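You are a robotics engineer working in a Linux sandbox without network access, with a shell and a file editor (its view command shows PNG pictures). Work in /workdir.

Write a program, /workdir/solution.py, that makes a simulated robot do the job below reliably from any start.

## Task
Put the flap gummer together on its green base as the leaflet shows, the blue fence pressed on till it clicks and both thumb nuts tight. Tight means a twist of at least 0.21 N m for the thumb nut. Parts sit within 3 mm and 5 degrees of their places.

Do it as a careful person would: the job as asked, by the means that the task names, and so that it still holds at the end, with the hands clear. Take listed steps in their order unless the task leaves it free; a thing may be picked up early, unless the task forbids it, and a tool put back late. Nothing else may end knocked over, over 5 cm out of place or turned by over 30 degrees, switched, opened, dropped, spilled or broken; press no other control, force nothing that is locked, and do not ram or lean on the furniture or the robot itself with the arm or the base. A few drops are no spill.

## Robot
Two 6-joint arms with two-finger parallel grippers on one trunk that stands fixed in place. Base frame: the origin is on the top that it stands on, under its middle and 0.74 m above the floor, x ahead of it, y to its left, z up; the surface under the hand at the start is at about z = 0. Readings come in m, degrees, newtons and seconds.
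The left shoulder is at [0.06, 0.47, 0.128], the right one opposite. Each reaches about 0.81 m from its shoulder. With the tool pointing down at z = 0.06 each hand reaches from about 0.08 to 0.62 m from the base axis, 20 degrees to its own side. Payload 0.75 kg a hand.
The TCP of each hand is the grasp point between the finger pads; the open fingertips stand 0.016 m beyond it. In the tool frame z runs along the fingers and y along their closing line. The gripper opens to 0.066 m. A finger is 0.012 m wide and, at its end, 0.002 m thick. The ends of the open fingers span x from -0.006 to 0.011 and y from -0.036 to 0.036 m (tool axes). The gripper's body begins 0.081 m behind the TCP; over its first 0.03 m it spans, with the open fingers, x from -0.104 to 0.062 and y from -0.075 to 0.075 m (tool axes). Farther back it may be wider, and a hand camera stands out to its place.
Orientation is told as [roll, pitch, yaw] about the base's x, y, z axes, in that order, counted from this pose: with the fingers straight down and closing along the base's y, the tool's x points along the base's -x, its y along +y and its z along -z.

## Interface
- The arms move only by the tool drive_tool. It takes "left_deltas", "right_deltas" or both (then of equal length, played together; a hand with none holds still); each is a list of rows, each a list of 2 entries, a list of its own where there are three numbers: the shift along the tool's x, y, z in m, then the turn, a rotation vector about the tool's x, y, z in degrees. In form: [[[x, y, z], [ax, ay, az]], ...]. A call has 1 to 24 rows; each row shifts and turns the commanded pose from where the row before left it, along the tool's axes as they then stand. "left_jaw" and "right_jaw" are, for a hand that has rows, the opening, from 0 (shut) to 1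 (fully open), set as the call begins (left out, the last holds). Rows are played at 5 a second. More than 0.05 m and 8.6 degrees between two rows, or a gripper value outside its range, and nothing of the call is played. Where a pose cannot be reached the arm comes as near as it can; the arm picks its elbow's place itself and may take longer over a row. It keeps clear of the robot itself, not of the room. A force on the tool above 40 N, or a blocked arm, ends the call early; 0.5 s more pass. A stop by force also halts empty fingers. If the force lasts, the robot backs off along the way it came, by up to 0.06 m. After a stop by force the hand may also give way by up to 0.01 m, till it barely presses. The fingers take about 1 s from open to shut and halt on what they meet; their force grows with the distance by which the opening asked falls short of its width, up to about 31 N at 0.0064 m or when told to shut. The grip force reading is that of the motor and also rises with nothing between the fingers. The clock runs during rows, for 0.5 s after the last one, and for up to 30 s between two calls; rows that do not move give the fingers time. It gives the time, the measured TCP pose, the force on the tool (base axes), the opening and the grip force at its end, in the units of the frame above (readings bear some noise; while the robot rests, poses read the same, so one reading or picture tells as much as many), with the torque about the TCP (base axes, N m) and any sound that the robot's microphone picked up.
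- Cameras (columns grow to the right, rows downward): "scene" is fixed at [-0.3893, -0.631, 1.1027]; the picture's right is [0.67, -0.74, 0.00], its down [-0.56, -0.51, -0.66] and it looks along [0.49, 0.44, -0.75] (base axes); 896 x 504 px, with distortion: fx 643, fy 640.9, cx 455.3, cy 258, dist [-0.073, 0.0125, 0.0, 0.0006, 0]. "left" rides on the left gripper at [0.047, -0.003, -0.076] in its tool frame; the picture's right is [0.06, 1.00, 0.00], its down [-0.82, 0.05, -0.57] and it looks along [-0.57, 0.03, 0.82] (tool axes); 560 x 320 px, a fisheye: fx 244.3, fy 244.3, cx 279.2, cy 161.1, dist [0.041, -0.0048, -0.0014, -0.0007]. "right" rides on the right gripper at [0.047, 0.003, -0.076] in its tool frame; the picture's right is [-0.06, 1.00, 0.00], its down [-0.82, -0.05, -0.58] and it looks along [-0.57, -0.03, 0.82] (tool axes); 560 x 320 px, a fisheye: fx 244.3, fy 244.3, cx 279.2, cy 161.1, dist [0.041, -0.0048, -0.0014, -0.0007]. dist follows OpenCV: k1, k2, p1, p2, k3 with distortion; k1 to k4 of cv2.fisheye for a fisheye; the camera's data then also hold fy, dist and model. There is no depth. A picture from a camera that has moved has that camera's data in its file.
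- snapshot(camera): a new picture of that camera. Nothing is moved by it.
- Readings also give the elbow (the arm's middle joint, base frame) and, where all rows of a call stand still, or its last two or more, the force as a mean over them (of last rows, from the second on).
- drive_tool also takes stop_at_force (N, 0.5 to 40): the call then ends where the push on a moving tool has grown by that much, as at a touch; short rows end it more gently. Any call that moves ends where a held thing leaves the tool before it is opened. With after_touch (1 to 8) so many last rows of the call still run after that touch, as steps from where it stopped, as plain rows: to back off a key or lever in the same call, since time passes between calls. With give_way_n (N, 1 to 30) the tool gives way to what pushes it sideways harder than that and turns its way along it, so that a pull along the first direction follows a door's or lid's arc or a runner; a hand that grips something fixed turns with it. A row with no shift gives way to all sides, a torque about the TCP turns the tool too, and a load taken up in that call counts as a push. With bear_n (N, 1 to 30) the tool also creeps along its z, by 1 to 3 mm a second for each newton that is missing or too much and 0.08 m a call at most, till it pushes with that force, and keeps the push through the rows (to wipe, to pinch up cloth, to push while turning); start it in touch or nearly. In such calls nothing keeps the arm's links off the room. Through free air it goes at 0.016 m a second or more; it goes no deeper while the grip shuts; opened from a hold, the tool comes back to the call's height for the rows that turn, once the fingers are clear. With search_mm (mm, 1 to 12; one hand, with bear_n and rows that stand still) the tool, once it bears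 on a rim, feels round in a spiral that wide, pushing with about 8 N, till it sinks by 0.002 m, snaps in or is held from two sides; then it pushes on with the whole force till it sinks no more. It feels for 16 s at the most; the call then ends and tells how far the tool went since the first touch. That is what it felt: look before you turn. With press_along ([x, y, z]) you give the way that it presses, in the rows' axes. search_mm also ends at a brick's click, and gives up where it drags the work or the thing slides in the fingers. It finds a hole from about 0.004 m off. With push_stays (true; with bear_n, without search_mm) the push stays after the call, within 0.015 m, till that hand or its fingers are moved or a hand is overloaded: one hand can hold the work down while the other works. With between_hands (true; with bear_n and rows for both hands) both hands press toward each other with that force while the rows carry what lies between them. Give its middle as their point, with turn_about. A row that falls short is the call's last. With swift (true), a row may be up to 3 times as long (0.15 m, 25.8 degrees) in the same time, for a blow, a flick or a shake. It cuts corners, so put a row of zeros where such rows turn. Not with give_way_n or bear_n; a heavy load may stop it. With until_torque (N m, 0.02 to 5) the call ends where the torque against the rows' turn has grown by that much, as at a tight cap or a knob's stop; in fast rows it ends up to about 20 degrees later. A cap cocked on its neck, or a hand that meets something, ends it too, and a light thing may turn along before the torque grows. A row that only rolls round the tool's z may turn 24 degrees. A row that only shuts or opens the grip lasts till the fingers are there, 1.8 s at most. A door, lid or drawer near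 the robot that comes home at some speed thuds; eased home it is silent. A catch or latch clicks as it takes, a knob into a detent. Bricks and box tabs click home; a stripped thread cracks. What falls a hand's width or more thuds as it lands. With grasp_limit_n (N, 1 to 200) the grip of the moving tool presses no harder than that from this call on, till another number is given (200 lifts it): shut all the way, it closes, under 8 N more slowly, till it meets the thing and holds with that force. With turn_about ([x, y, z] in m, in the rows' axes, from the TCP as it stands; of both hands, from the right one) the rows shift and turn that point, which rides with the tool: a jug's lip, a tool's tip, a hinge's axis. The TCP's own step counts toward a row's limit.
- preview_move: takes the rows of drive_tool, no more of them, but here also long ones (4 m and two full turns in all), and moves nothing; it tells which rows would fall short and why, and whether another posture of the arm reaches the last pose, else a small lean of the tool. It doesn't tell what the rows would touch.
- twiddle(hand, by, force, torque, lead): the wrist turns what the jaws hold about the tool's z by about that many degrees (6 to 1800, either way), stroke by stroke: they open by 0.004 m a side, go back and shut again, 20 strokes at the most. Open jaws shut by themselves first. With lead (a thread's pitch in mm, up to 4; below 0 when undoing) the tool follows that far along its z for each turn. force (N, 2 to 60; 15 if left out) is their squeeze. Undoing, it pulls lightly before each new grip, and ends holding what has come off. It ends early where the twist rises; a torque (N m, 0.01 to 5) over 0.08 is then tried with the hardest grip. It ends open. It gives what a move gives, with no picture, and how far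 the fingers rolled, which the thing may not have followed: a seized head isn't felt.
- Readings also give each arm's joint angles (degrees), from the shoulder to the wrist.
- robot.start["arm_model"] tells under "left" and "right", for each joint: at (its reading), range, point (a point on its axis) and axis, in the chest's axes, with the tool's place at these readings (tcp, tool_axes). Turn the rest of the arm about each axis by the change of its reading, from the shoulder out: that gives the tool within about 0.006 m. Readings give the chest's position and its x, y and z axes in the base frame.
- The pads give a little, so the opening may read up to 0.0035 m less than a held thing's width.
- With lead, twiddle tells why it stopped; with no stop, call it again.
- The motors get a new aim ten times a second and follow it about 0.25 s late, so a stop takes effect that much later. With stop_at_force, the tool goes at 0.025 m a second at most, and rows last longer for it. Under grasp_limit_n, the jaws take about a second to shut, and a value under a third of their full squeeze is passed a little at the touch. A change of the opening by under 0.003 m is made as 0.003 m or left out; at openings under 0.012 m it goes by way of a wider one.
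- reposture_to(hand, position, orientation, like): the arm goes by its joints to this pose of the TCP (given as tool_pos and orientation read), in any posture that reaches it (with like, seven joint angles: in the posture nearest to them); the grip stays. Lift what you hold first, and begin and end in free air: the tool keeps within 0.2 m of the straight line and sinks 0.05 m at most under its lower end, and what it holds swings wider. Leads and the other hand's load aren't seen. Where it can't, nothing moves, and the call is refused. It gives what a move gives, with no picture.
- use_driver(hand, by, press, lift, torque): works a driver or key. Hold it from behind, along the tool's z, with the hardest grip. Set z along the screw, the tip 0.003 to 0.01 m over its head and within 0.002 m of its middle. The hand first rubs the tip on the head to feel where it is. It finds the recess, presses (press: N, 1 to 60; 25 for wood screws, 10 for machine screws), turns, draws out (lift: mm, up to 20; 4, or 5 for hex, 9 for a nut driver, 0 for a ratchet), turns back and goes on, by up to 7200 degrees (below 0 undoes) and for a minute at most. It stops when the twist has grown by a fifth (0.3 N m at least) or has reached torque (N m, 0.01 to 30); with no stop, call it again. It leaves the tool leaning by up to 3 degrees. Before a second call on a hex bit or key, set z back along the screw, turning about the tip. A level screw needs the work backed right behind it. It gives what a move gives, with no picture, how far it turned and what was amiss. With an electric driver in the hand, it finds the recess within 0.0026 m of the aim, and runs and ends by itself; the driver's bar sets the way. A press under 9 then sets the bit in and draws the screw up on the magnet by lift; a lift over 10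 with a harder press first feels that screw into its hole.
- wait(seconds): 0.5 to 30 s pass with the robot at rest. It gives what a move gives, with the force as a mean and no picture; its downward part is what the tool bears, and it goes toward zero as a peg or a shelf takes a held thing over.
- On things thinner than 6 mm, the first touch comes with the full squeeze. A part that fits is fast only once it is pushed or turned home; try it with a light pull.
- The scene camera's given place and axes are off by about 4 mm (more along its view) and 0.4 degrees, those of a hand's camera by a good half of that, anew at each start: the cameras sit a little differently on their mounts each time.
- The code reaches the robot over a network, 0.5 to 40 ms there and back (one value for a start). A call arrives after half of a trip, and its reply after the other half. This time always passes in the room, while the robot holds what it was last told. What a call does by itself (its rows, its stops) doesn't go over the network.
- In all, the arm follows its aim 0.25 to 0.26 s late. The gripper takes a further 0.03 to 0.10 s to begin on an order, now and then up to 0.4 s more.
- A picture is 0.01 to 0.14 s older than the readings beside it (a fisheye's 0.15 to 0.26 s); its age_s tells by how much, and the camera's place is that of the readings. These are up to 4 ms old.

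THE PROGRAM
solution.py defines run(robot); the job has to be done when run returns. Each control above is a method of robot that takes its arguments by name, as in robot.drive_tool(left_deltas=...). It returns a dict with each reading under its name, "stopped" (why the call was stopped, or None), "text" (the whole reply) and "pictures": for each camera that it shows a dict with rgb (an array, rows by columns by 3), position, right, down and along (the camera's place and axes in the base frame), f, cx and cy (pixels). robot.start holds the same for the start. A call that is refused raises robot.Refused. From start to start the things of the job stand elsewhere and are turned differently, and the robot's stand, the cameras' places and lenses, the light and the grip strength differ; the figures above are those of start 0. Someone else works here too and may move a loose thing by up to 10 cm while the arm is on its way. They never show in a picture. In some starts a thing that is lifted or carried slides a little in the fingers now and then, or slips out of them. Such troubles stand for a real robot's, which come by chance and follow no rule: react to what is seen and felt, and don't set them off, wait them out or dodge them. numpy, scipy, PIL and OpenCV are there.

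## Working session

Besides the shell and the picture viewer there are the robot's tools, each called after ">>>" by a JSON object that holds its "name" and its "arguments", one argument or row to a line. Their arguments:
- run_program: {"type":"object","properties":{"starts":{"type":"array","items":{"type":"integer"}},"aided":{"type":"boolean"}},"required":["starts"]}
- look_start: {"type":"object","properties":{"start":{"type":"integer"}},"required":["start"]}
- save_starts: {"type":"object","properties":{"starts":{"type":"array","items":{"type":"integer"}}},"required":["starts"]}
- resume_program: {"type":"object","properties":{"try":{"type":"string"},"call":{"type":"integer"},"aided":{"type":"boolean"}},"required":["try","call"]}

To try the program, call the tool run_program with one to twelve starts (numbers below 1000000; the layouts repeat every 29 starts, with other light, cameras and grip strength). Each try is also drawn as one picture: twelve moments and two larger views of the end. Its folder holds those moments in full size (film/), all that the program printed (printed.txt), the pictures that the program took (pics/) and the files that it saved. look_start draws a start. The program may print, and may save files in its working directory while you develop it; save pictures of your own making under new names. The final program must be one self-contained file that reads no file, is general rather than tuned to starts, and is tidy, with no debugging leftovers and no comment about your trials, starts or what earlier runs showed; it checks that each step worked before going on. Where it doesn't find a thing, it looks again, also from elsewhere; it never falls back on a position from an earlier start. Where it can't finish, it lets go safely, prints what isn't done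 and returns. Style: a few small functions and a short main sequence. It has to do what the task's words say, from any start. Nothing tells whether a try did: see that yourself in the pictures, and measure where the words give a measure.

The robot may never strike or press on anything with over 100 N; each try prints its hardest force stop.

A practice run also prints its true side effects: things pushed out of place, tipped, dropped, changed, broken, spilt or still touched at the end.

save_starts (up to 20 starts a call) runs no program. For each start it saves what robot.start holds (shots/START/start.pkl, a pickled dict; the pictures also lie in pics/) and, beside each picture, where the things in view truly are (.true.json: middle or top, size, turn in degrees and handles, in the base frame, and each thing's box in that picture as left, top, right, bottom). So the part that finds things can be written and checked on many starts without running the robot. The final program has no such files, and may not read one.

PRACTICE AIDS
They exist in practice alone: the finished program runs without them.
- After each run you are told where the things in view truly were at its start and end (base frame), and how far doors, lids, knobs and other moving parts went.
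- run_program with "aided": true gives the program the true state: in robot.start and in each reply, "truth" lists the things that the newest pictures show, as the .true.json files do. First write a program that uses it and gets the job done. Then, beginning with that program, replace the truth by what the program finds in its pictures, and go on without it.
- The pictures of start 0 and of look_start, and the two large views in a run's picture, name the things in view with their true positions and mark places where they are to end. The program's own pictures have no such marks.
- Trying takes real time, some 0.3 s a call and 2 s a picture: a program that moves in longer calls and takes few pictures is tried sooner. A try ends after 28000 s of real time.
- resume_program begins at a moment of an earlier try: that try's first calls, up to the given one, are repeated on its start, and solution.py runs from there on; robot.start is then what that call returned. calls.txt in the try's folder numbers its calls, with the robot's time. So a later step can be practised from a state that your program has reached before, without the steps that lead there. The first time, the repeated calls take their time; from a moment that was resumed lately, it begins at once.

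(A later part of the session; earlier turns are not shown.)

```bash
cd /workdir && cat src/c_vision.py
```

```text
# ---------------------------------------------------------------- pictures

class View:
    """A picture, scaled so that the table reads (1, 1, 1), with its camera and what hides parts of it."""

    def __init__(self, picture, camera, hiding=()):
        self.pose, self.hiding = camera, list(hiding)
        self.focal = np.array([picture['f'], picture['fy']])
        self.centre = np.array([picture['cx'], picture['cy']])
        self.dist, self.fisheye = np.array(picture['dist'], float), picture['model'] == 'fisheye'
        self.rgb, self.range = picture['rgb'], 0.6 if self.fisheye else 3.0
        self.size = np.array(self.rgb.shape[1::-1])
        self.image = self.rgb.astype(np.float32) / self.table_colour()
        self.slopes = {}

    def lens(self, square):
        k = self.dist if self.fisheye else np.r_[self.dist[[0, 1, 4]], 0]
        return 1 + square * (k[0] + square * (k[1] + square * (k[2] + square * k[3])))

    def project(self, points):
        """Pixels of points in the room."""
        X = (points - self.pose[:3, 3]) @ self.pose[:3, :3]
        r = np.hypot(X[..., 0], X[..., 1]) + 1e-9
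        off_axis = np.minimum(np.arctan2(r, X[..., 2]), 1.5 if self.fisheye else 1.0)
        a = off_axis if self.fisheye else np.tan(off_axis)
        return X[..., :2] * (a * self.lens(a * a) / r)[..., None] * self.focal + self.centre

    def rays(self, pixels):
        m = (pixels - self.centre) / self.focal
        a = r = norm(m, axis=-1) + 1e-9
        for _ in range(4):
            a = r / self.lens(np.minimum(a * a, 2.2))
        a = a if self.fisheye else np.arctan(a)
        return np.concatenate([m * (np.sin(a) / r)[..., None], np.cos(a)[..., None]], -1) @ self.pose[:3, :3].T

    def ground(self, pixels, z=0.0):
        """Where the rays of these pixels meet the level z."""
        rays, eye = self.rays(pixels), self.pose[:3, 3]
        return eye + rays * ((z - eye[2]) / np.minimum(rays[..., 2], -0.02))[..., None]

    def inside(self, pixels, margin=3):
        within = ((pixels >= margin) & (pixels < self.size - 1 - margin)).all(-1)
        return within & (norm(pixels - self.centre, axis=-1) < 276 - margin) if self.fisheye else within

    def grid(self, gap):
        return np.stack(np.meshgrid(*(np.arange(0, n, gap) for n in self.size)), -1)

    def table_colour(self):
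        spots = self.ground(self.grid(4))
        rgb = self.rgb[::4, ::4].astype(np.float32) + 1
        tint = rgb[..., 2] / rgb[..., 0]
        likely = (abs(spots[..., 0] - 0.27) < 0.33) & (abs(spots[..., 1]) < 0.7) & (tint > 0.62) & (tint < 1.0)
        likely &= rgb[..., 1] > 0.62 * np.percentile(rgb[..., 1], 92)
        return np.median(rgb[likely] if likely.sum() > 50 else rgb.reshape(-1, 3), axis=0)

    @cached_property
    def clear(self):
        """Which pixels show the room, and not the fingers or the lens's rim."""
        pixels = self.grid(4).astype(float) + 1.5
        hidden = self.trace(self.rays(pixels).reshape(-1, 3), self.hiding)[1].reshape(pixels.shape[:2]) >= 0
        hidden = cv2.dilate((hidden | ~self.inside(pixels, 0)).astype(np.uint8), np.ones((3, 3)))
        return cv2.resize(1 - hidden, tuple(self.size), interpolation=cv2.INTER_NEAREST).astype(np.float32)

    def slope(self, blur):
        """Colour gradients along the columns and rows, scaled to the height of a step."""
        if blur not in self.slopes:
            soft = cv2.GaussianBlur(self.image, (0, 0), blur) * np.hypot(blur, 1.3) * 2.5 / 8
            self.slopes[blur] = np.stack([cv2.Sobel(soft, -1, 1, 0), cv2.Sobel(soft, -1, 0, 1)], 2)
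        return self.slopes[blur]

    def trace(self, rays, bodies):
        """For each ray: the distance to the nearest body, that body's number, its colour and its normal."""
        depth, which = np.full(len(rays), np.inf), np.full(len(rays), -1)
        colour, normal = np.tile(SHADED_TABLE, (len(rays), 1)), np.tile(UP, (len(rays), 1))
        for index, (shape, T) in enumerate(bodies):
            d, face = shape.cast(apply(inv(T), self.pose[:3, 3]), rays @ T[:3, :3], T[2, 3] > 0.02)
            hit = d < depth
            depth[hit], which[hit] = d[hit], index
            colour[hit] = np.array([COLOURS[name][:4] for name in shape.colours])[shape.owner[face[hit]]]
            normal[hit] = shape.normals[face[hit]] @ T[:3, :3].T if shape.faceted else UP
        colour[:, :3] *= 0.68 + 0.32 * normal[:, 2:]
        return depth, which, colour, normal


class Edges:
    """Points along the visible edges of some bodies, with the step in colour to expect across each."""

    def __init__(self, view, bodies, around=(), gap=2.5, most=900):
        eye = view.pose[:3, 3]
        ends = np.vstack([apply(T, shape.ends[shape.outline(apply(inv(T), eye))]) for shape, T in bodies])
        tips = view.project(ends)
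        length = np.minimum(norm(tips[:, 1] - tips[:, 0], axis=1), 500)
        total = np.r_[0, np.cumsum(length)]
        marks = np.arange(gap / 2, total[-1], max(gap, total[-1] / most / 3))
        i = np.searchsorted(total, marks) - 1
        along = ends[i, 1] - ends[i, 0]
        points = ends[i, 0] + along * ((marks - total[i]) / length[i])[:, None]
        keep = view.inside(view.project(points))
        points, along = points[keep], along[keep]
        pixels = view.project(points)
        across = unit(view.project(points + 1e-3 * along) - pixels)[:, ::-1] * [1, -1]
        rays = view.rays(pixels + np.array([0, -1, 1])[:, None, None] * across).reshape(-1, 3)
        depth, which, colour, normal = (a.reshape(3, len(points), *a.shape[1:])
                                        for a in view.trace(rays, [*bodies, *around]))
        distance = norm(points - eye, axis=1)
        ours = (which >= 0) & (which < len(bodies))
        keep = (depth[0] > distance - 1.2 * MM) & ours[1:].any(0) & (ours | (depth > distance - 4 * MM)).all(0)
        change = colour[2, :, :3] - colour[1, :, :3]
        keep &= (norm(change, axis=1) > 0.12) | ((normal[1] * normal[2]).sum(1) < 0.7)
        for margin in (-3, 3):
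            keep[keep] = view.trace(view.rays(pixels[keep] + margin * across[keep]), view.hiding)[1] < 0
        self.points, self.pixels, self.across = points[keep], pixels[keep], across[keep]
        change = change[keep]
        self.expected = unit(change - 0.7 * change.mean(1, keepdims=True))
        self.height = (change * self.expected).sum(1)
        self.sure = np.minimum(self.height / 0.18, 1) * colour[1:, keep, 3].min(0)
        shaded = self.points[:, 2] < min(ends[..., 2].min() + 2.5 * MM, 9 * MM)
        self.weight = np.where(shaded, 0.25, 1.0) * (self.sure + 0.2)

    def response(self, steps):
        """How well measured colour steps (edge by sample by 3) fit the expected ones."""
        signed = (steps * self.expected[:, None]).sum(-1)
        return self.sure[:, None] * signed + (1 - self.sure[:, None]) * norm(steps, axis=-1)

    def motion(self, view, frame):
        """Pixel shifts of the points for each of the six small motions of a frame."""
        local = apply(inv(frame), self.points)
        moved = [view.project(apply(frame @ step(d), local)) for d in np.eye(6) * 1e-5]
        return (np.stack(moved, -1) - self.pixels[..., None]) / 1e-5

    def match(self, view, reach):
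        """Distance across each edge to the step that fits best, and that step's height."""
        offsets = np.arange(-reach - 0.5, reach + 0.51, 0.5)
        where = (self.pixels[:, None] + offsets[:, None] * self.across[:, None]).astype(np.float32)
        slopes = view.slope(0.8)
        steps = sum(cv2.remap(slopes[:, :, k], where, None, cv2.INTER_CUBIC) * self.across[:, k, None, None]
                    for k in (0, 1))
        g = np.maximum(self.response(steps), 0)
        before, here, after = g[:, :-2], g[:, 1:-1], g[:, 2:]
        peaks = ((here >= before) & (here > after)) * here
        best = (np.sqrt(peaks) * np.exp(-0.8 * (offsets[1:-1] / reach) ** 2)).argmax(1)
        fine = 0.25 * (before - after) / np.minimum(before - 2 * here + after, -1e-6)
        rows = np.arange(len(best))
        return offsets[1:-1][best] + np.clip(fine[rows, best], -0.3, 0.3), peaks[rows, best]


def spread(shift, turn):
    """The covariance of a pose that may be off by so many mm and degrees, about or along each axis."""
    return np.diag(np.r_[np.ones(3) * shift * MM, np.ones(3) * turn * DEG] ** 2)


def seen_from(T, doubt):
    """The covariance of a frame's pose, turned into that of a frame that rides on it at T."""
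    slopes = vector(inv(T) @ np.array([step(d) for d in np.eye(6) * 1e-4]) @ T).T / 1e-4
    return slopes @ doubt @ slopes.T


class Fit:
    """A fitted pose with its information matrix, the edge points, and which and what share of them agree."""

    def __init__(self, T, information=np.zeros((6, 6)), points=np.zeros((1, 3)), agree=np.zeros(1, bool), weights=None):
        self.pose, self.information, self.points, self.agree = T, information, points, agree
        self.share, self.count = np.average(agree, weights=weights), agree.sum()


def search_edges(view, edges, frame, doubt):
    """The small motion of a frame that lays the edges best on the picture, by sampling ever more narrowly."""
    random = np.random.default_rng(0)
    pick = np.sort(random.permutation(len(edges.points))[:260])
    motion, sure = edges.motion(view, frame)[pick], edges.sure[pick, None]
    height, across = edges.height[pick, None], edges.across[pick]
    mean, root = np.zeros(6), np.linalg.cholesky(doubt)
    for count in (1500, 700, 400, 300, 300):
        blur = np.clip(np.median(norm(motion @ root, axis=(1, 2))) / 4, 1, 4).round()
        tries = np.vstack([mean, mean + random.normal(size=(count, 6)) @ root.T])
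        at = edges.pixels[pick, :, None] + motion @ tries.T
        u, v = (np.clip(at[:, k] + 0.5, 0, view.size[k] - 1).astype(int) for k in (0, 1))
        steps = np.einsum('ptkc,pk->ptc', view.slope(blur)[v, u], across.astype(np.float32))
        signed = np.einsum('ptc,pc->pt', steps, edges.expected[pick])
        response = sure * signed + (1 - sure) * norm(steps, axis=-1)
        weight = np.sqrt(height + 0.1) * edges.weight[pick, None]
        score = (weight * np.tanh(1.5 * response / (height + 0.15))).sum(0) / weight.sum()
        score -= 0.004 * (tries @ inv(doubt) * tries).sum(1)
        best = tries[np.argsort(-score)[:count // 40]]
        mean = best[:3].mean(0)
        root = np.linalg.cholesky(0.9 * np.cov(best.T) + 0.1 * root @ root.T)
    return best[0]


def fit_pose(view, bodies, doubt, around=(), coarse=True):
    """Move bodies together till their edges lie on the picture. doubt: the covariance of the first one's pose."""
    first = frame = bodies[0][1]
    for reach in ((None, 3.5, 2.5, 2.0) if coarse else (3.5, 2.5, 2.0)):
        edges = Edges(view, [(shape, frame @ inv(first) @ T) for shape, T in bodies], around)
        if len(edges.points) < 12:
            return Fit(first)
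        if reach is None:
            frame = frame @ step(search_edges(view, edges, frame, doubt))
            continue
        offset, height = edges.match(view, reach)
        slope = np.einsum('pk,pkm->pm', edges.across, edges.motion(view, frame))
        weight, change = np.clip((height - 0.02) / 0.14, 0, 1) * edges.weight, np.zeros(6)
        prior, gone = inv(doubt), vector(inv(first) @ frame)
        for _ in range(8):
            robust = weight / (1 + ((offset - slope @ change) / (0.22 * reach)) ** 2)
            information = slope.T @ (slope * robust[:, None])
            change = np.linalg.solve(information + prior, slope.T @ (robust * offset) - prior @ gone)
        frame = frame @ step(change)
        agree = (abs(offset - slope @ change) < 1.0) & (height > 0.025 + 0.2 * edges.height * edges.sure)
        result = Fit(frame, information, edges.points, agree, edges.weight)
    return result


def likeness(image, name):
    """How well each pixel has a colour of the kit, from 0 to 1."""
    *colour, _, hue_range, light_range = COLOURS[name]
    total = image.sum(-1, keepdims=True) + 0.02
    hue = ((image / total - np.float32(colour) / sum(colour)) ** 2).sum(-1) / hue_range ** 2
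    light = np.log(total[..., 0] / sum(colour)) ** 2 / light_range ** 2
    return 1 / (1 + (hue + light) ** 2)


def match_probes(probes, yaws, cell):
    """The best sum of probes (map, x, y, weight) about each cell of some maps, and the turn at which it comes."""
    pad = int(max(np.hypot(x, y) for _, x, y, _ in probes) / cell) + 2
    padded = {id(layer): np.pad(layer.astype(np.float32), pad) for layer, *_ in probes}
    h, w = probes[0][0].shape
    best, turn = np.zeros((2, h, w), np.float32)
    for yaw in yaws:
        score = np.zeros_like(best)
        for layer, x, y, weight in probes:
            j, i = (apply(flat(yaw=yaw), np.array([x, y, 0]))[:2] / cell).round().astype(int) + pad
            cv2.scaleAdd(padded[id(layer)][i:i + h, j:j + w], weight, score, score)
        turn[score > best], best = yaw, np.maximum(best, score)
    return best, turn


def spot(view, kind, middle, reach, most=4, covers=()):
    """Likely poses, with scores, of a kind that lies within reach of a point: by its colour, outline and holes."""
    length, width, top = kind.face
    cell = 2.5 * MM if kind.holes is not None else width / 12
    steps = np.arange(-reach - length / 2, reach + length / 2, cell)
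    cells = np.stack(np.meshgrid(middle[0] + steps, middle[1] + steps, top), -1)[:, :, 0].astype(np.float32)
    pixels = view.project(cells).astype(np.float32)
    clear = view.clear.copy()
    for shape, T in covers:
        cv2.fillConvexPoly(clear, cv2.convexHull(view.project(apply(T, shape.ends[:72, 0])).astype(np.int32)), 0)
    seen = cv2.remap(clear, pixels, None, cv2.INTER_NEAREST) * (norm(cells - view.pose[:3, 3], axis=-1) < view.range)
    x, y, w, h = cv2.boundingRect(seen.astype(np.uint8))
    if min(w, h) < 8:
        return []
    cells, pixels, seen = (a[y:y + h, x:x + w] for a in (cells, pixels, seen))
    image = cv2.remap(view.image, pixels, None, cv2.INTER_LINEAR)
    like = (likeness(image, kind.colour) - 0.5) * seen
    face, rim = cv2.blur(like, (int(0.4 * width / cell) * 2 + 1,) * 2), cv2.blur(like, (3, 3))
    along, gap = np.linspace(-1, 1, int(length / width) + 1), 2.2 * cell
    probes = [(face, a * (length - width) / 2, 0, 1 / len(along)) for a in along]
    probes += [(rim, a * length * 0.4, s * (width / 2 + gap), -0.1) for a in (-1, 0, 1) for s in BOTH]
    probes += [(rim, s * (length / 2 + gap), t * width / 4, -0.1) for s in BOTH for t in BOTH]
    if kind.holes is not None:
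        grey = image.mean(-1) + 0.03
        dots = 1 - grey / cv2.morphologyEx(grey, cv2.MORPH_CLOSE, cv2.getStructuringElement(cv2.MORPH_ELLIPSE, (7, 7)))
        dots = np.minimum(cv2.GaussianBlur(dots * seen, (0, 0), 1.0), 0.4)
        probes += [(dots, s * kind.holes * MM, 0, 0.6) for s in BOTH]
    yaws = np.linspace(-0.1, 0.1, 5) if kind is BASE else np.arange(0, np.pi, 3.5 * cell / length)
    best, turn = match_probes(probes, yaws, cell)
    peaks = (best >= cv2.dilate(best, np.ones((9, 9)))) & (best > 0.3) & (norm(cells[..., :2] - middle[:2], axis=-1) < reach)
    found = sorted(zip(best[peaks], turn[peaks], cells[peaks]), key=lambda peak: -peak[0])[:most]
    return [(score, flat(*at[:2], kind.rise, yaw)) for score, yaw, at in found]


def showing(view, pixels, shape, T, around, name):
    """The picture at those of some pixels where a shape would show the colour of this name."""
    pixels = pixels[view.inside(pixels)]
    _, which, colour, _ = view.trace(view.rays(pixels), [(shape, T), *around, *view.hiding])
    shown = (which == 0) & (norm(unit(colour[:, :3]) - unit(np.array(COLOURS[name][:3])), axis=1) < 1e-3)
    u, v = pixels[shown].round().astype(int).T
    return view.image[v, u]


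def colour_match(view, kind, T, around):
    """How well the picture has a part's colour where the part would show."""
    corners = view.project(apply(T, kind.shape.ends[:, 0]))
    pixels = np.stack(np.meshgrid(*np.linspace(corners.min(0), corners.max(0), 40).T), -1).reshape(-1, 2)
    like = likeness(showing(view, pixels, kind.shape, T, around, kind.colour), kind.colour)
    return like.sum() / max(len(like), 12)


def marked(view, kind, T, around):
    """How surely the black knob or the steel pins at one end of a part show where they should: from -1 to 1."""
    core = kind.mark.ends[:, 0]
    red, green, blue = showing(view, view.project(apply(T, core)), kind.shape, T, around, kind.mark.colours[0]).T
    there, needed = green < np.minimum(0.48, 1.2 * red), 0.55
    if kind is FEED:
        beside = np.vstack([core * [1, 1, 0] + [0, s * 8 * MM, kind.face[2]] for s in BOTH])
        board = showing(view, view.project(apply(T, beside)), kind.shape, T, around, kind.colour)
        there, needed = blue > max(0.73, 1.13 * np.median(np.r_[0.6, board[:, 2] / (board[:, 0] + 1e-3)])) * red, 0.22
    return np.clip(5 * (there - needed).sum(), -len(there), len(there)) / (len(there) + 0.3 * len(core))


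def fit_part(view, kind, T, around=(), slide=4, depth=3, tilt=1):
    """Fit a part that lies near the pose T, and tell how well it has its colours."""
    doubt = spread([slide, slide, 1], [min(tilt, 2), tilt, 3.5])
    ray = unit(apply(inv(T), view.pose[:3, 3]))
    doubt[:3, :3] += np.outer(ray, ray) * (depth * MM / ray[2]) ** 2
    fit = fit_pose(view, [(kind.shape, T)], doubt, around)
    fit.colour = colour_match(view, kind, fit.pose, around)
    return fit


def fit_either_way(view, kind, T, around, *doubts):
    """Fit a part, and turn it round if its ends differ and show the other way round."""
    fit = fit_part(view, kind, T, around, *doubts)
    if kind.mark and fit.share > 0.45:
        other = fit.pose @ flat(yaw=np.pi)
        if marked(view, kind, other, around) > marked(view, kind, fit.pose, around) + 0.3:
            say('   other way round') if doubts[0] != 4 else 0  # dev
            return fit_part(view, kind, other, around, *doubts)
    return fit
```

```bash
cd /workdir && cat src/d_arm.py src/e_room.py
```

```text
# ---------------------------------------------------------------- arms

STILL = [[0, 0, 0], [0, 0, 0]]
LIMITS = {'left': np.array([[-75.7, -40, 20, -85, 15, -168], [64.7, 79, 160, 85, 123, 168]]) * DEG,
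          'right': np.array([[-64.7, -40, 20, -85, 15, -168], [75.7, 79, 160, 85, 123, 168]]) * DEG}
LEVERS = np.array([0.45, 0.45, 0.3, 0.2, 0.2, 0.14])


def hand_balls():
    """Balls that fill the shut hand, with some room to spare round its body: x, y, z, radius and the finger's side."""
    balls = [(x, y, -84, 19, 0) for x in (-7, 7) for y in np.linspace(-63, 63, 8)]
    balls += [(x, y, -101, 18, 0) for x in (-68, -83, -98) for y in (-11, 11)]
    balls += [(52, 0, -82, 15, 0), (40, 0, -98, 22, 0), (-5, 0, -114, 42, 0), (-85, 0, -122, 36, 0)]
    balls += [(0, 0, z, 42, 0) for z in (-150, -185, -220)]
    for z in (14.5, 11, 6, 0, -8, -18, -30, -43, -58):
        t = min((16 - z) / 61, 1.1)
        r = max(0.4 + 11 * t, 1.2)
        balls += [(x, s * (4 * t + r), z, r, s) for x in np.linspace(r - 4 - 16 * t, 10 + 16 * t - r, 3) for s in BOTH]
    return np.array(balls) * [MM, MM, MM, MM, 1]


HAND = hand_balls()


def about(axis, angles):
    """Rotation matrices about the y (1) or z (2) axis."""
    R = np.zeros(np.shape(angles) + (3, 3))
    i, j = (axis + 1) % 3, (axis + 2) % 3
    R[..., axis, axis] = 1
    R[..., i, i] = R[..., j, j] = np.cos(angles)
    R[..., j, i] = np.sin(angles)
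    R[..., i, j] = -R[..., j, i]
    return R


class Linkage:
    """An arm's geometry. Its six angles: swivel, upper arm from upright, elbow, forearm roll, wrist, hand roll."""

    def __init__(self, start, side):
        model = start['arm_model'][side]
        chain = np.array([model['point'][1], model['point'][3], model['point'][5], model['tcp']])
        self.shoulder = chain[0] + start['chest position']
        self.upper, self.fore, self.hand = norm(np.diff(chain, axis=0), axis=1)

    def joints(self, q):
        """Elbow, wrist and the forearm's axes."""
        swivel = about(2, q[..., 0])
        forearm = swivel @ about(1, q[..., 1] + q[..., 2])
        elbow = self.shoulder + self.upper * (swivel @ about(1, q[..., 1]))[..., 2]
        return elbow, elbow + self.fore * forearm[..., 2], forearm

    def forward(self, q):
        _, wrist, forearm = self.joints(q)
        T = np.tile(np.eye(4), q.shape[:-1] + (1, 1))
        T[..., :3, :3] = forearm @ about(2, q[..., 3]) @ about(1, q[..., 4]) @ about(2, q[..., 5])
        T[..., :3, 3] = wrist + self.hand * T[..., :3, 2]
        return T

    def inverse(self, T):
        """Angles for tool poses; out of reach, the elbow comes out straight."""
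        x, y, z = np.moveaxis(T[..., :3, 3] - self.hand * T[..., :3, 2] - self.shoulder, -1, 0)
        a, b = self.upper, self.fore
        elbow = np.arccos(np.clip((x * x + y * y + z * z - a * a - b * b) / (2 * a * b), -1, 1))
        upper = np.arctan2(np.hypot(x, y), z) - np.arctan2(b * np.sin(elbow), a + b * np.cos(elbow))
        swivel = np.arctan2(y, x)
        M = (about(2, swivel) @ about(1, upper + elbow)).swapaxes(-1, -2) @ T[..., :3, :3]
        return np.stack([swivel, upper, elbow, np.arctan2(M[..., 1, 2], M[..., 0, 2]),
                         np.arccos(np.clip(M[..., 2, 2], -1, 1)), np.arctan2(M[..., 2, 1], -M[..., 2, 0])], -1)

    def clearance(self, q, width, things, load=np.zeros((0, 3)), most=0.04):
        """The least gap to some things in each posture, for the arm and the points of a load in its hand."""
        tool, (elbow, wrist, _) = self.forward(q), self.joints(q)
        hand = np.vstack([HAND, np.pad(load, ((0, 0), (0, 2)))])
        local = hand[:, :3] + np.multiply.outer(width, np.outer(hand[:, 4], [0, 0.5, 0]))
        corner = self.shoulder + (about(2, q[:, 0]) @ about(1, q[:, 1] - 0.2))[..., 2] * 0.3
        links = [corner, *(elbow + (wrist - elbow) * t for t in np.linspace(0, 0.85, 6))]
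        balls = np.concatenate([local @ tool[:, :3, :3].swapaxes(1, 2) + tool[:, None, :3, 3], np.stack(links, 1)], 1)
        return clearance(balls, np.r_[hand[:, 3], [0.045] * len(links)], things, most)


def camera_pose(picture):
    u, _, v = np.linalg.svd(np.array([picture['right'], picture['down'], picture['along']]).T)
    T = pose(picture['position'])
    T[:3, :3] = u @ v
    return T


class Arm(Linkage):
    """One arm. The motors' angles are in read; q and tool are what they truly stand for."""

    def __init__(self, robot, side):
        super().__init__(robot.start, side)
        self.robot, self.side = robot, side
        self.offsets, self.sightings, self.postures, self.setbacks = np.zeros(7), [], [], []
        self.take(robot.start)
        self.command, self.adrift, self.learned = self.read, True, np.zeros((2, 6))
        self.part = self.held = self.grip = self.span = None
        self.sounds = []
        picture = robot.start['pictures'][side]
        self.mount = inv(self.tool) @ camera_pose(picture)
        view = View(picture, self.mount)
        fingers = fit_pose(view, [(finger_shape(self.width), np.eye(4))], spread(3, 0.12))
        self.mount = inv(fingers.pose) @ self.mount
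        self.window = View(picture, self.mount, [(finger_shape(self.width), np.eye(4))])
        self.openness = np.minimum(cv2.distanceTransform(np.pad(self.window.clear, 1).astype(np.uint8), cv2.DIST_L2, 3) / 25, 1)

    def take(self, reply):
        turn = Rotation.from_euler('xyz', reply[self.side + '_orientation'], degrees=True).as_rotvec()
        self.read = self.inverse(pose(reply[self.side + '_tool_pos'], turn) @ DOWN)
        self.push, self.twist = reply[self.side + '_contact_force'][2], reply[self.side + '_wrist_torque'][2]
        self.width, self.reply = reply[self.side + '_width'], reply

    def error(self, q, offsets=None):
        """How far the joints are from their readings: a constant part, and a sag that grows with the reach."""
        offsets = self.offsets if offsets is None else offsets
        error = q * 0 + offsets[:6]
        error[..., 1] += offsets[6] * (np.sin(q[..., 1]) - 0.4)
        return error

    @property
    def q(self):
        return self.read + self.error(self.read)

    @property
    def tool(self):
        return self.forward(self.q)

    def room(self, q):
        """How far each joint is from the end of its range."""
        read, (low, high) = q - self.error(q), LIMITS[self.side]
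        return np.minimum(read - low, high - read)

    def allows(self, q):
        return self.room(q).min(-1) > 0

    def setback(self, what):
        """A trouble for which the present posture may be to blame, so that others are preferred from now on."""
        self.setbacks.append(self.q)
        return Trouble(what)

    def call(self, control, **arguments):
        """Use one of the robot's controls; gives why it stopped short, if it did."""
        try:
            self.take(getattr(self.robot, control)(**arguments))
        except self.robot.Refused as refusal:
            raise Trouble(f'{control} was refused: {refusal}')
        self.sounds.append(self.reply.get('heard') or '')
        return self.reply['stopped'] or next((text for name, text in self.reply.items() if 'out of reach' in name), None)

    def drive(self, rows, **options):
        why = self.call('drive_tool', **{self.side + '_deltas': rows}, **options)
        if why or 'bear_n' in options:
            self.reset()
        return why

    def reset(self):
        """Set the motors' aim anew to where the arm stands: a stop or a search leaves it at some unknown place."""
        down = np.clip((self.inverse(raised(self.tool, -2 * MM)) - self.q) / (0.05 * DEG), -1, 1)
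        self.command, self.adrift = self.read + self.lead(self.q, down * np.clip(0.3 + self.push / 10, 0, 1)), True
        aim = self.forward(self.command)
        turn = Rotation.from_matrix((aim @ DOWN)[:3, :3]).as_euler('xyz', degrees=True)
        with suppress(Trouble):
            self.adrift = bool(self.call('reposture_to', hand=self.side, position=aim[:3, 3].tolist(),
                                         orientation=turn.tolist(), like=self.reply[self.side + '_joint angles']))

    def heard(self, sound):
        return any(sound in text for text in self.sounds)

    def rows(self, aims):
        """Rows for drive_tool that lead the motors by the joints through some angles."""
        path = [self.command]
        for aim in aims:
            line = self.forward(np.linspace(path[-1], aim, 21))
            d = vector(inv(line[:-1]) @ line[1:]) * 20
            count = max(norm(d[:, :3], axis=1).max() / 0.042, norm(d[:, 3:], axis=1).max() / (8.2 * DEG))
            path += list(np.linspace(path[-1], aim, int(count) + 2)[1:])
        poses = self.forward(np.array(path))
        return [[d[:3].tolist(), (d[3:] / DEG).tolist()] for d in (vector(inv(a) @ b) for a, b in zip(poses, poses[1:]))]

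    def play(self, aims=(), hold=0, jaw=None, **options):
        """Aim the motors at these angles in turn, then stand for some rows."""
        rows = self.rows(aims) + [STILL] * hold
        if jaw is not None:
            options[self.side + '_jaw'] = float(min(jaw / 0.066, 1))
        for first in range(0, len(rows), 24):
            if why := self.drive(rows[first:first + 24], **options):
                raise (Trouble if 'held thing' in why else self.setback)(f'the {self.side} arm stopped: {why}')
        self.command = aims[-1] if len(aims) else self.command
        if abs(self.command - self.read).max() > 6 * DEG:
            self.reset()
            raise self.setback(f'the {self.side} arm did not get where it was sent')

    def lead(self, q, way):
        """How far a motor's aim has to be ahead of its joint: against the load, and against friction on its way."""
        upper, fore = np.sin(q[..., 1, None]), np.sin(q[..., 1, None] + q[..., 2, None])
        load = [0, 0.49, 0.12, 0, 0, 0] - upper * [0, 0.95, 0, 0, 0, 0] - fore * [0, 1.08, 0.77, 0, 0, 0]
        friction = [0.24, 0.4, 0.48, 0.12, 0.17, 0.28] + abs(upper) * [0, 0.53, 0, 0, 0, 0]
        return load * DEG + self.learned[0] + way * np.maximum(friction * DEG + self.learned[1], 0)

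    def steer(self, postures, learn=False, **options):
        """Take the joints through some postures; in free air, learn from how short of the last one they end."""
        q = np.vstack([self.q, *postures])
        way = np.clip(np.diff(q, axis=0) * len(postures) / (0.05 * DEG), -1, 1)
        self.play(q[1:] - self.error(q[1:]) + self.lead(q[1:], way), **options)
        short = np.clip(q[-1] - self.q, -0.4 * DEG, 0.4 * DEG)
        if learn and not self.adrift:
            self.learned = np.clip(self.learned + 0.15 * np.array([short, short * way[-1]]), -0.5 * DEG, 0.5 * DEG)

    def glide(self, T, pace=8 * MM, learn=True, **options):
        """Go gently and straight to a pose."""
        d = vector(inv(self.tool) @ T)
        count = int(max(norm(d[:3]), norm(d[3:]) * 0.15) / pace) + 1
        q = self.inverse(np.array([self.tool @ step(d * k) for k in np.linspace(0, 1, count + 1)]))
        if (self.room(q[-1]) < np.array([-0.6, -2, -7, -20, -2, -6]) * DEG).any() or abs(np.diff(q, axis=0)).max() > 1:
            raise self.setback(f'the {self.side} arm does not reach')
        self.steer(q[1:], learn, **options)

    def trim(self, goal, held, tolerance):
        """Turn the wrist's joints, which move finest, till a dip would bring a held frame to a goal."""
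        for _ in range(5):
            q, change = self.q, np.zeros(6)
            for _ in range(2):
                frames = self.forward(q + change + np.eye(7, 6, -1) * 1e-4) @ held
                misses = vector(inv(goal) @ frames)[:, [0, 1, 2, 5]] * [1, 1, 1, 0.06]
                slopes = (misses[1:] - misses[0]).T / 1e-4 * [0, 1, 0, 1, 1, 1]
                change -= np.linalg.solve(slopes.T @ slopes + np.eye(6) * 1e-4, slopes.T @ misses[0])
            change[1] = 0
            say('      trim', (change / DEG).round(2), (slopes @ change / MM).round(1))  # dev
            if norm((slopes @ change)[[0, 1, 3]]) < tolerance:
                break
            self.steer([q + np.clip(change, -2 * DEG, 2 * DEG)], learn=True, hold=1)

    def dip(self, depth, learn=False):
        """Lower the hand by the upper arm alone, which adds no error to the side."""
        turn = depth / norm(self.tool[:2, 3] - self.shoulder[:2]) * np.eye(6)[1]
        self.steer(np.linspace(self.q, self.q + turn, int(abs(depth) / (4 * MM)) + 2)[1:], learn)

    def roll(self, angle, pace, **options):
        """Roll the hand to an angle, pace degrees a row; gives why it stopped short, if it did."""
        turn = (angle - self.command[5]) / DEG
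        count = int(abs(turn) / pace) + 1
        self.command = np.r_[self.command[:5], angle]
        return self.drive([[[0, 0, 0], [0, 0, turn / count]]] * count + [STILL], **options)

    def bear(self, force, rows, **options):
        """Press straight down, going as far as that takes it."""
        below = self.inverse(raised(self.tool, -0.02))
        way = unit(apply(inv(self.forward(self.read)), self.forward(below - self.error(below))[:3, 3]))
        self.drive([STILL] * rows, bear_n=force, press_along=way.tolist(), **options)
        say('      bear', force, options, brief(self.reply, self.side), 'ADRIFT' * self.adrift)  # dev

    def look(self):
        picture = self.robot.snapshot(camera=self.side)['pictures'][self.side]
        return View(picture, self.tool @ self.mount, [(finger_shape(self.width), self.tool)])

    def note(self, view, fit):
        """Keep a sighting of the base, in place of any from much the same posture."""
        slopes = vector(inv(fit.pose) @ self.forward(self.q + np.eye(6) * 1e-4) @ inv(self.tool) @ fit.pose).T / 1e-4
        noise = inv(fit.information + np.eye(6) * 100) + slopes @ slopes.T * (0.2 * DEG) ** 2 + np.eye(6) * 1e-7
        self.sightings = [s for s in self.sightings if abs(s[0] - self.read).max() > 0.1]
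        self.sightings.append((self.read, inv(self.tool) @ fit.pose, inv(np.linalg.cholesky(noise))))

    def misses(self, offsets, base):
        """How badly offsets and a pose of the base explain the sightings, in standard deviations."""
        prior = offsets / np.array([1.5, 1.5, 1.5, 2.5, 2.5, 2.5, 1]) / DEG
        if not self.sightings:
            return prior
        read, seen, weight = map(np.array, zip(*self.sightings))
        misses = np.einsum('nij,nj->ni', weight, vector(inv(self.forward(read + self.error(read, offsets)) @ seen) @ base))
        return np.r_[prior, (misses / (1 + (misses ** 2).sum(1, keepdims=True) / 30) ** 0.25).ravel()]


def calibrate(arms, base):
    """Fit both arms' joint offsets and the base's place to all sightings of the base; gives that place."""
    def misses(x):
        return np.concatenate([arm.misses(own, flat(x[0], x[1], 0, x[2])) for arm, own in zip(arms, x[3:].reshape(2, -1))])

    x = least_squares(misses, np.r_[base[:2, 3], heading(base), arms[0].offsets, arms[1].offsets], x_scale=0.01, max_nfev=10).x
    arms[0].offsets, arms[1].offsets = x[3:].reshape(2, -1)
    return flat(x[0], x[1], 0, x[2])


# ---------------------------------------------------------------- the room

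STAND = Shape(box(0, 100, -212, 212, 0, 305, 'white'))


def upright(height, T, pad):
    return Thing(Shape(slab(1, 1, 0, height, 'black')), T, pad)


def level_at(height):
    return Thing(Shape(slab(4000, 4000, -1000, 0, 'table')), flat(z=height))


class Room:
    """A chart of where the table is bare, and the walls, leaflets and parts of the robot that stand on it."""

    CELL = 5 * MM

    def __init__(self, arms):
        self.cells = np.stack(np.meshgrid(np.arange(-0.15, 0.95, self.CELL), np.arange(-0.9, 1.0, self.CELL), 0), -1)[:, :, 0]
        self.sum, self.weight = np.zeros((2, *self.cells.shape[:2]))
        self.known = self.sum > 0
        self.robot = [upright(20, flat(), 0.054), upright(70, flat(), 0.042), upright(500, flat(z=0.095) @ tilted(lean=-19), 0.03)]
        self.robot += [upright(26, flat(*arm.shoulder[:2]), 0.12) for arm in arms]
        self.span = abs(arms[0].shoulder[1]) + 0.105

    def chart(self, view):
        pixels = view.project(self.cells).astype(np.float32)
        distance = norm(self.cells - view.pose[:3, 3], axis=-1)
        weight = cv2.remap(view.clear, pixels, None, cv2.INTER_NEAREST) * (distance < view.range + 0.1) / distance ** 8
        self.sum += weight * cv2.remap(likeness(cv2.GaussianBlur(view.image, (0, 0), 1), 'table'), pixels, None, cv2.INTER_LINEAR)
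        self.weight += weight
        self.bare = cv2.morphologyEx((self.sum > 0.62 * self.weight).astype(np.uint8), cv2.MORPH_OPEN, np.ones((2, 2))) > 0
        self.erase([])
        x, y, _ = self.cells[self.free > 0.02].T
        self.corner = np.array([max(x.max(), 0.6), max(y.max(), self.span - 0.02)]) + 0.02
        walls = Shape(box(0, 1000, -3000, 1000, -1000, 2000, 'table'), box(-3000, 1000, 0, 1000, -1000, 2000, 'table'))
        self.leaflets = self.find_leaflets()
        self.things = [*self.robot, Thing(walls, flat(*self.corner)), *self.leaflets]

    def erase(self, things):
        """Take things that are known by themselves off the chart, with their shadows."""
        self.known |= clearance(self.cells[:, :, None] + 0.01 * UP, 0, things) < 0.02
        self.free = cv2.distanceTransform((self.bare | self.known).astype(np.uint8), cv2.DIST_L2, 5) * self.CELL

    def find_leaflets(self):
        """Leaflets lean back toward the wall from a long straight edge with bare table before it and at its ends."""
        layer = cv2.GaussianBlur(np.where(self.weight > 0, self.bare - 0.5, 0), (0, 0), 1.5)
        probes = [(layer, x, y, weight / 27) for y in np.linspace(-0.19, 0.19, 9)
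                  for x, weight in ((-0.01, 1), (0.01, -1), (0.06, -0.5), (0.12, -0.5))]
        probes += [(layer, 0.015, s * y, weight / 9) for s in BOTH for y, weight in ((0.222, 1), (0.198, -1))]
        best, turn = match_probes(probes, np.arange(-10, 10.1) * DEG, self.CELL)
        best *= abs(self.corner[0] - 0.22 - self.cells[..., 0]) < 0.11
        peaks = (best >= cv2.dilate(best, np.ones((81, 41)))) & (best > 0.4)
        return [Thing(STAND, flat(*at, yaw) @ tilted(lean=26)) for at, yaw in zip(self.cells[peaks], turn[peaks])]

    def room_at(self, points):
        """How far these points are from anything but bare table."""
        j, i, _ = np.moveaxis(((points - self.cells[0, 0]) / self.CELL).round().astype(int), -1, 0)
        return self.free[np.clip(i, 0, self.free.shape[0] - 1), np.clip(j, 0, self.free.shape[1] - 1)]
```

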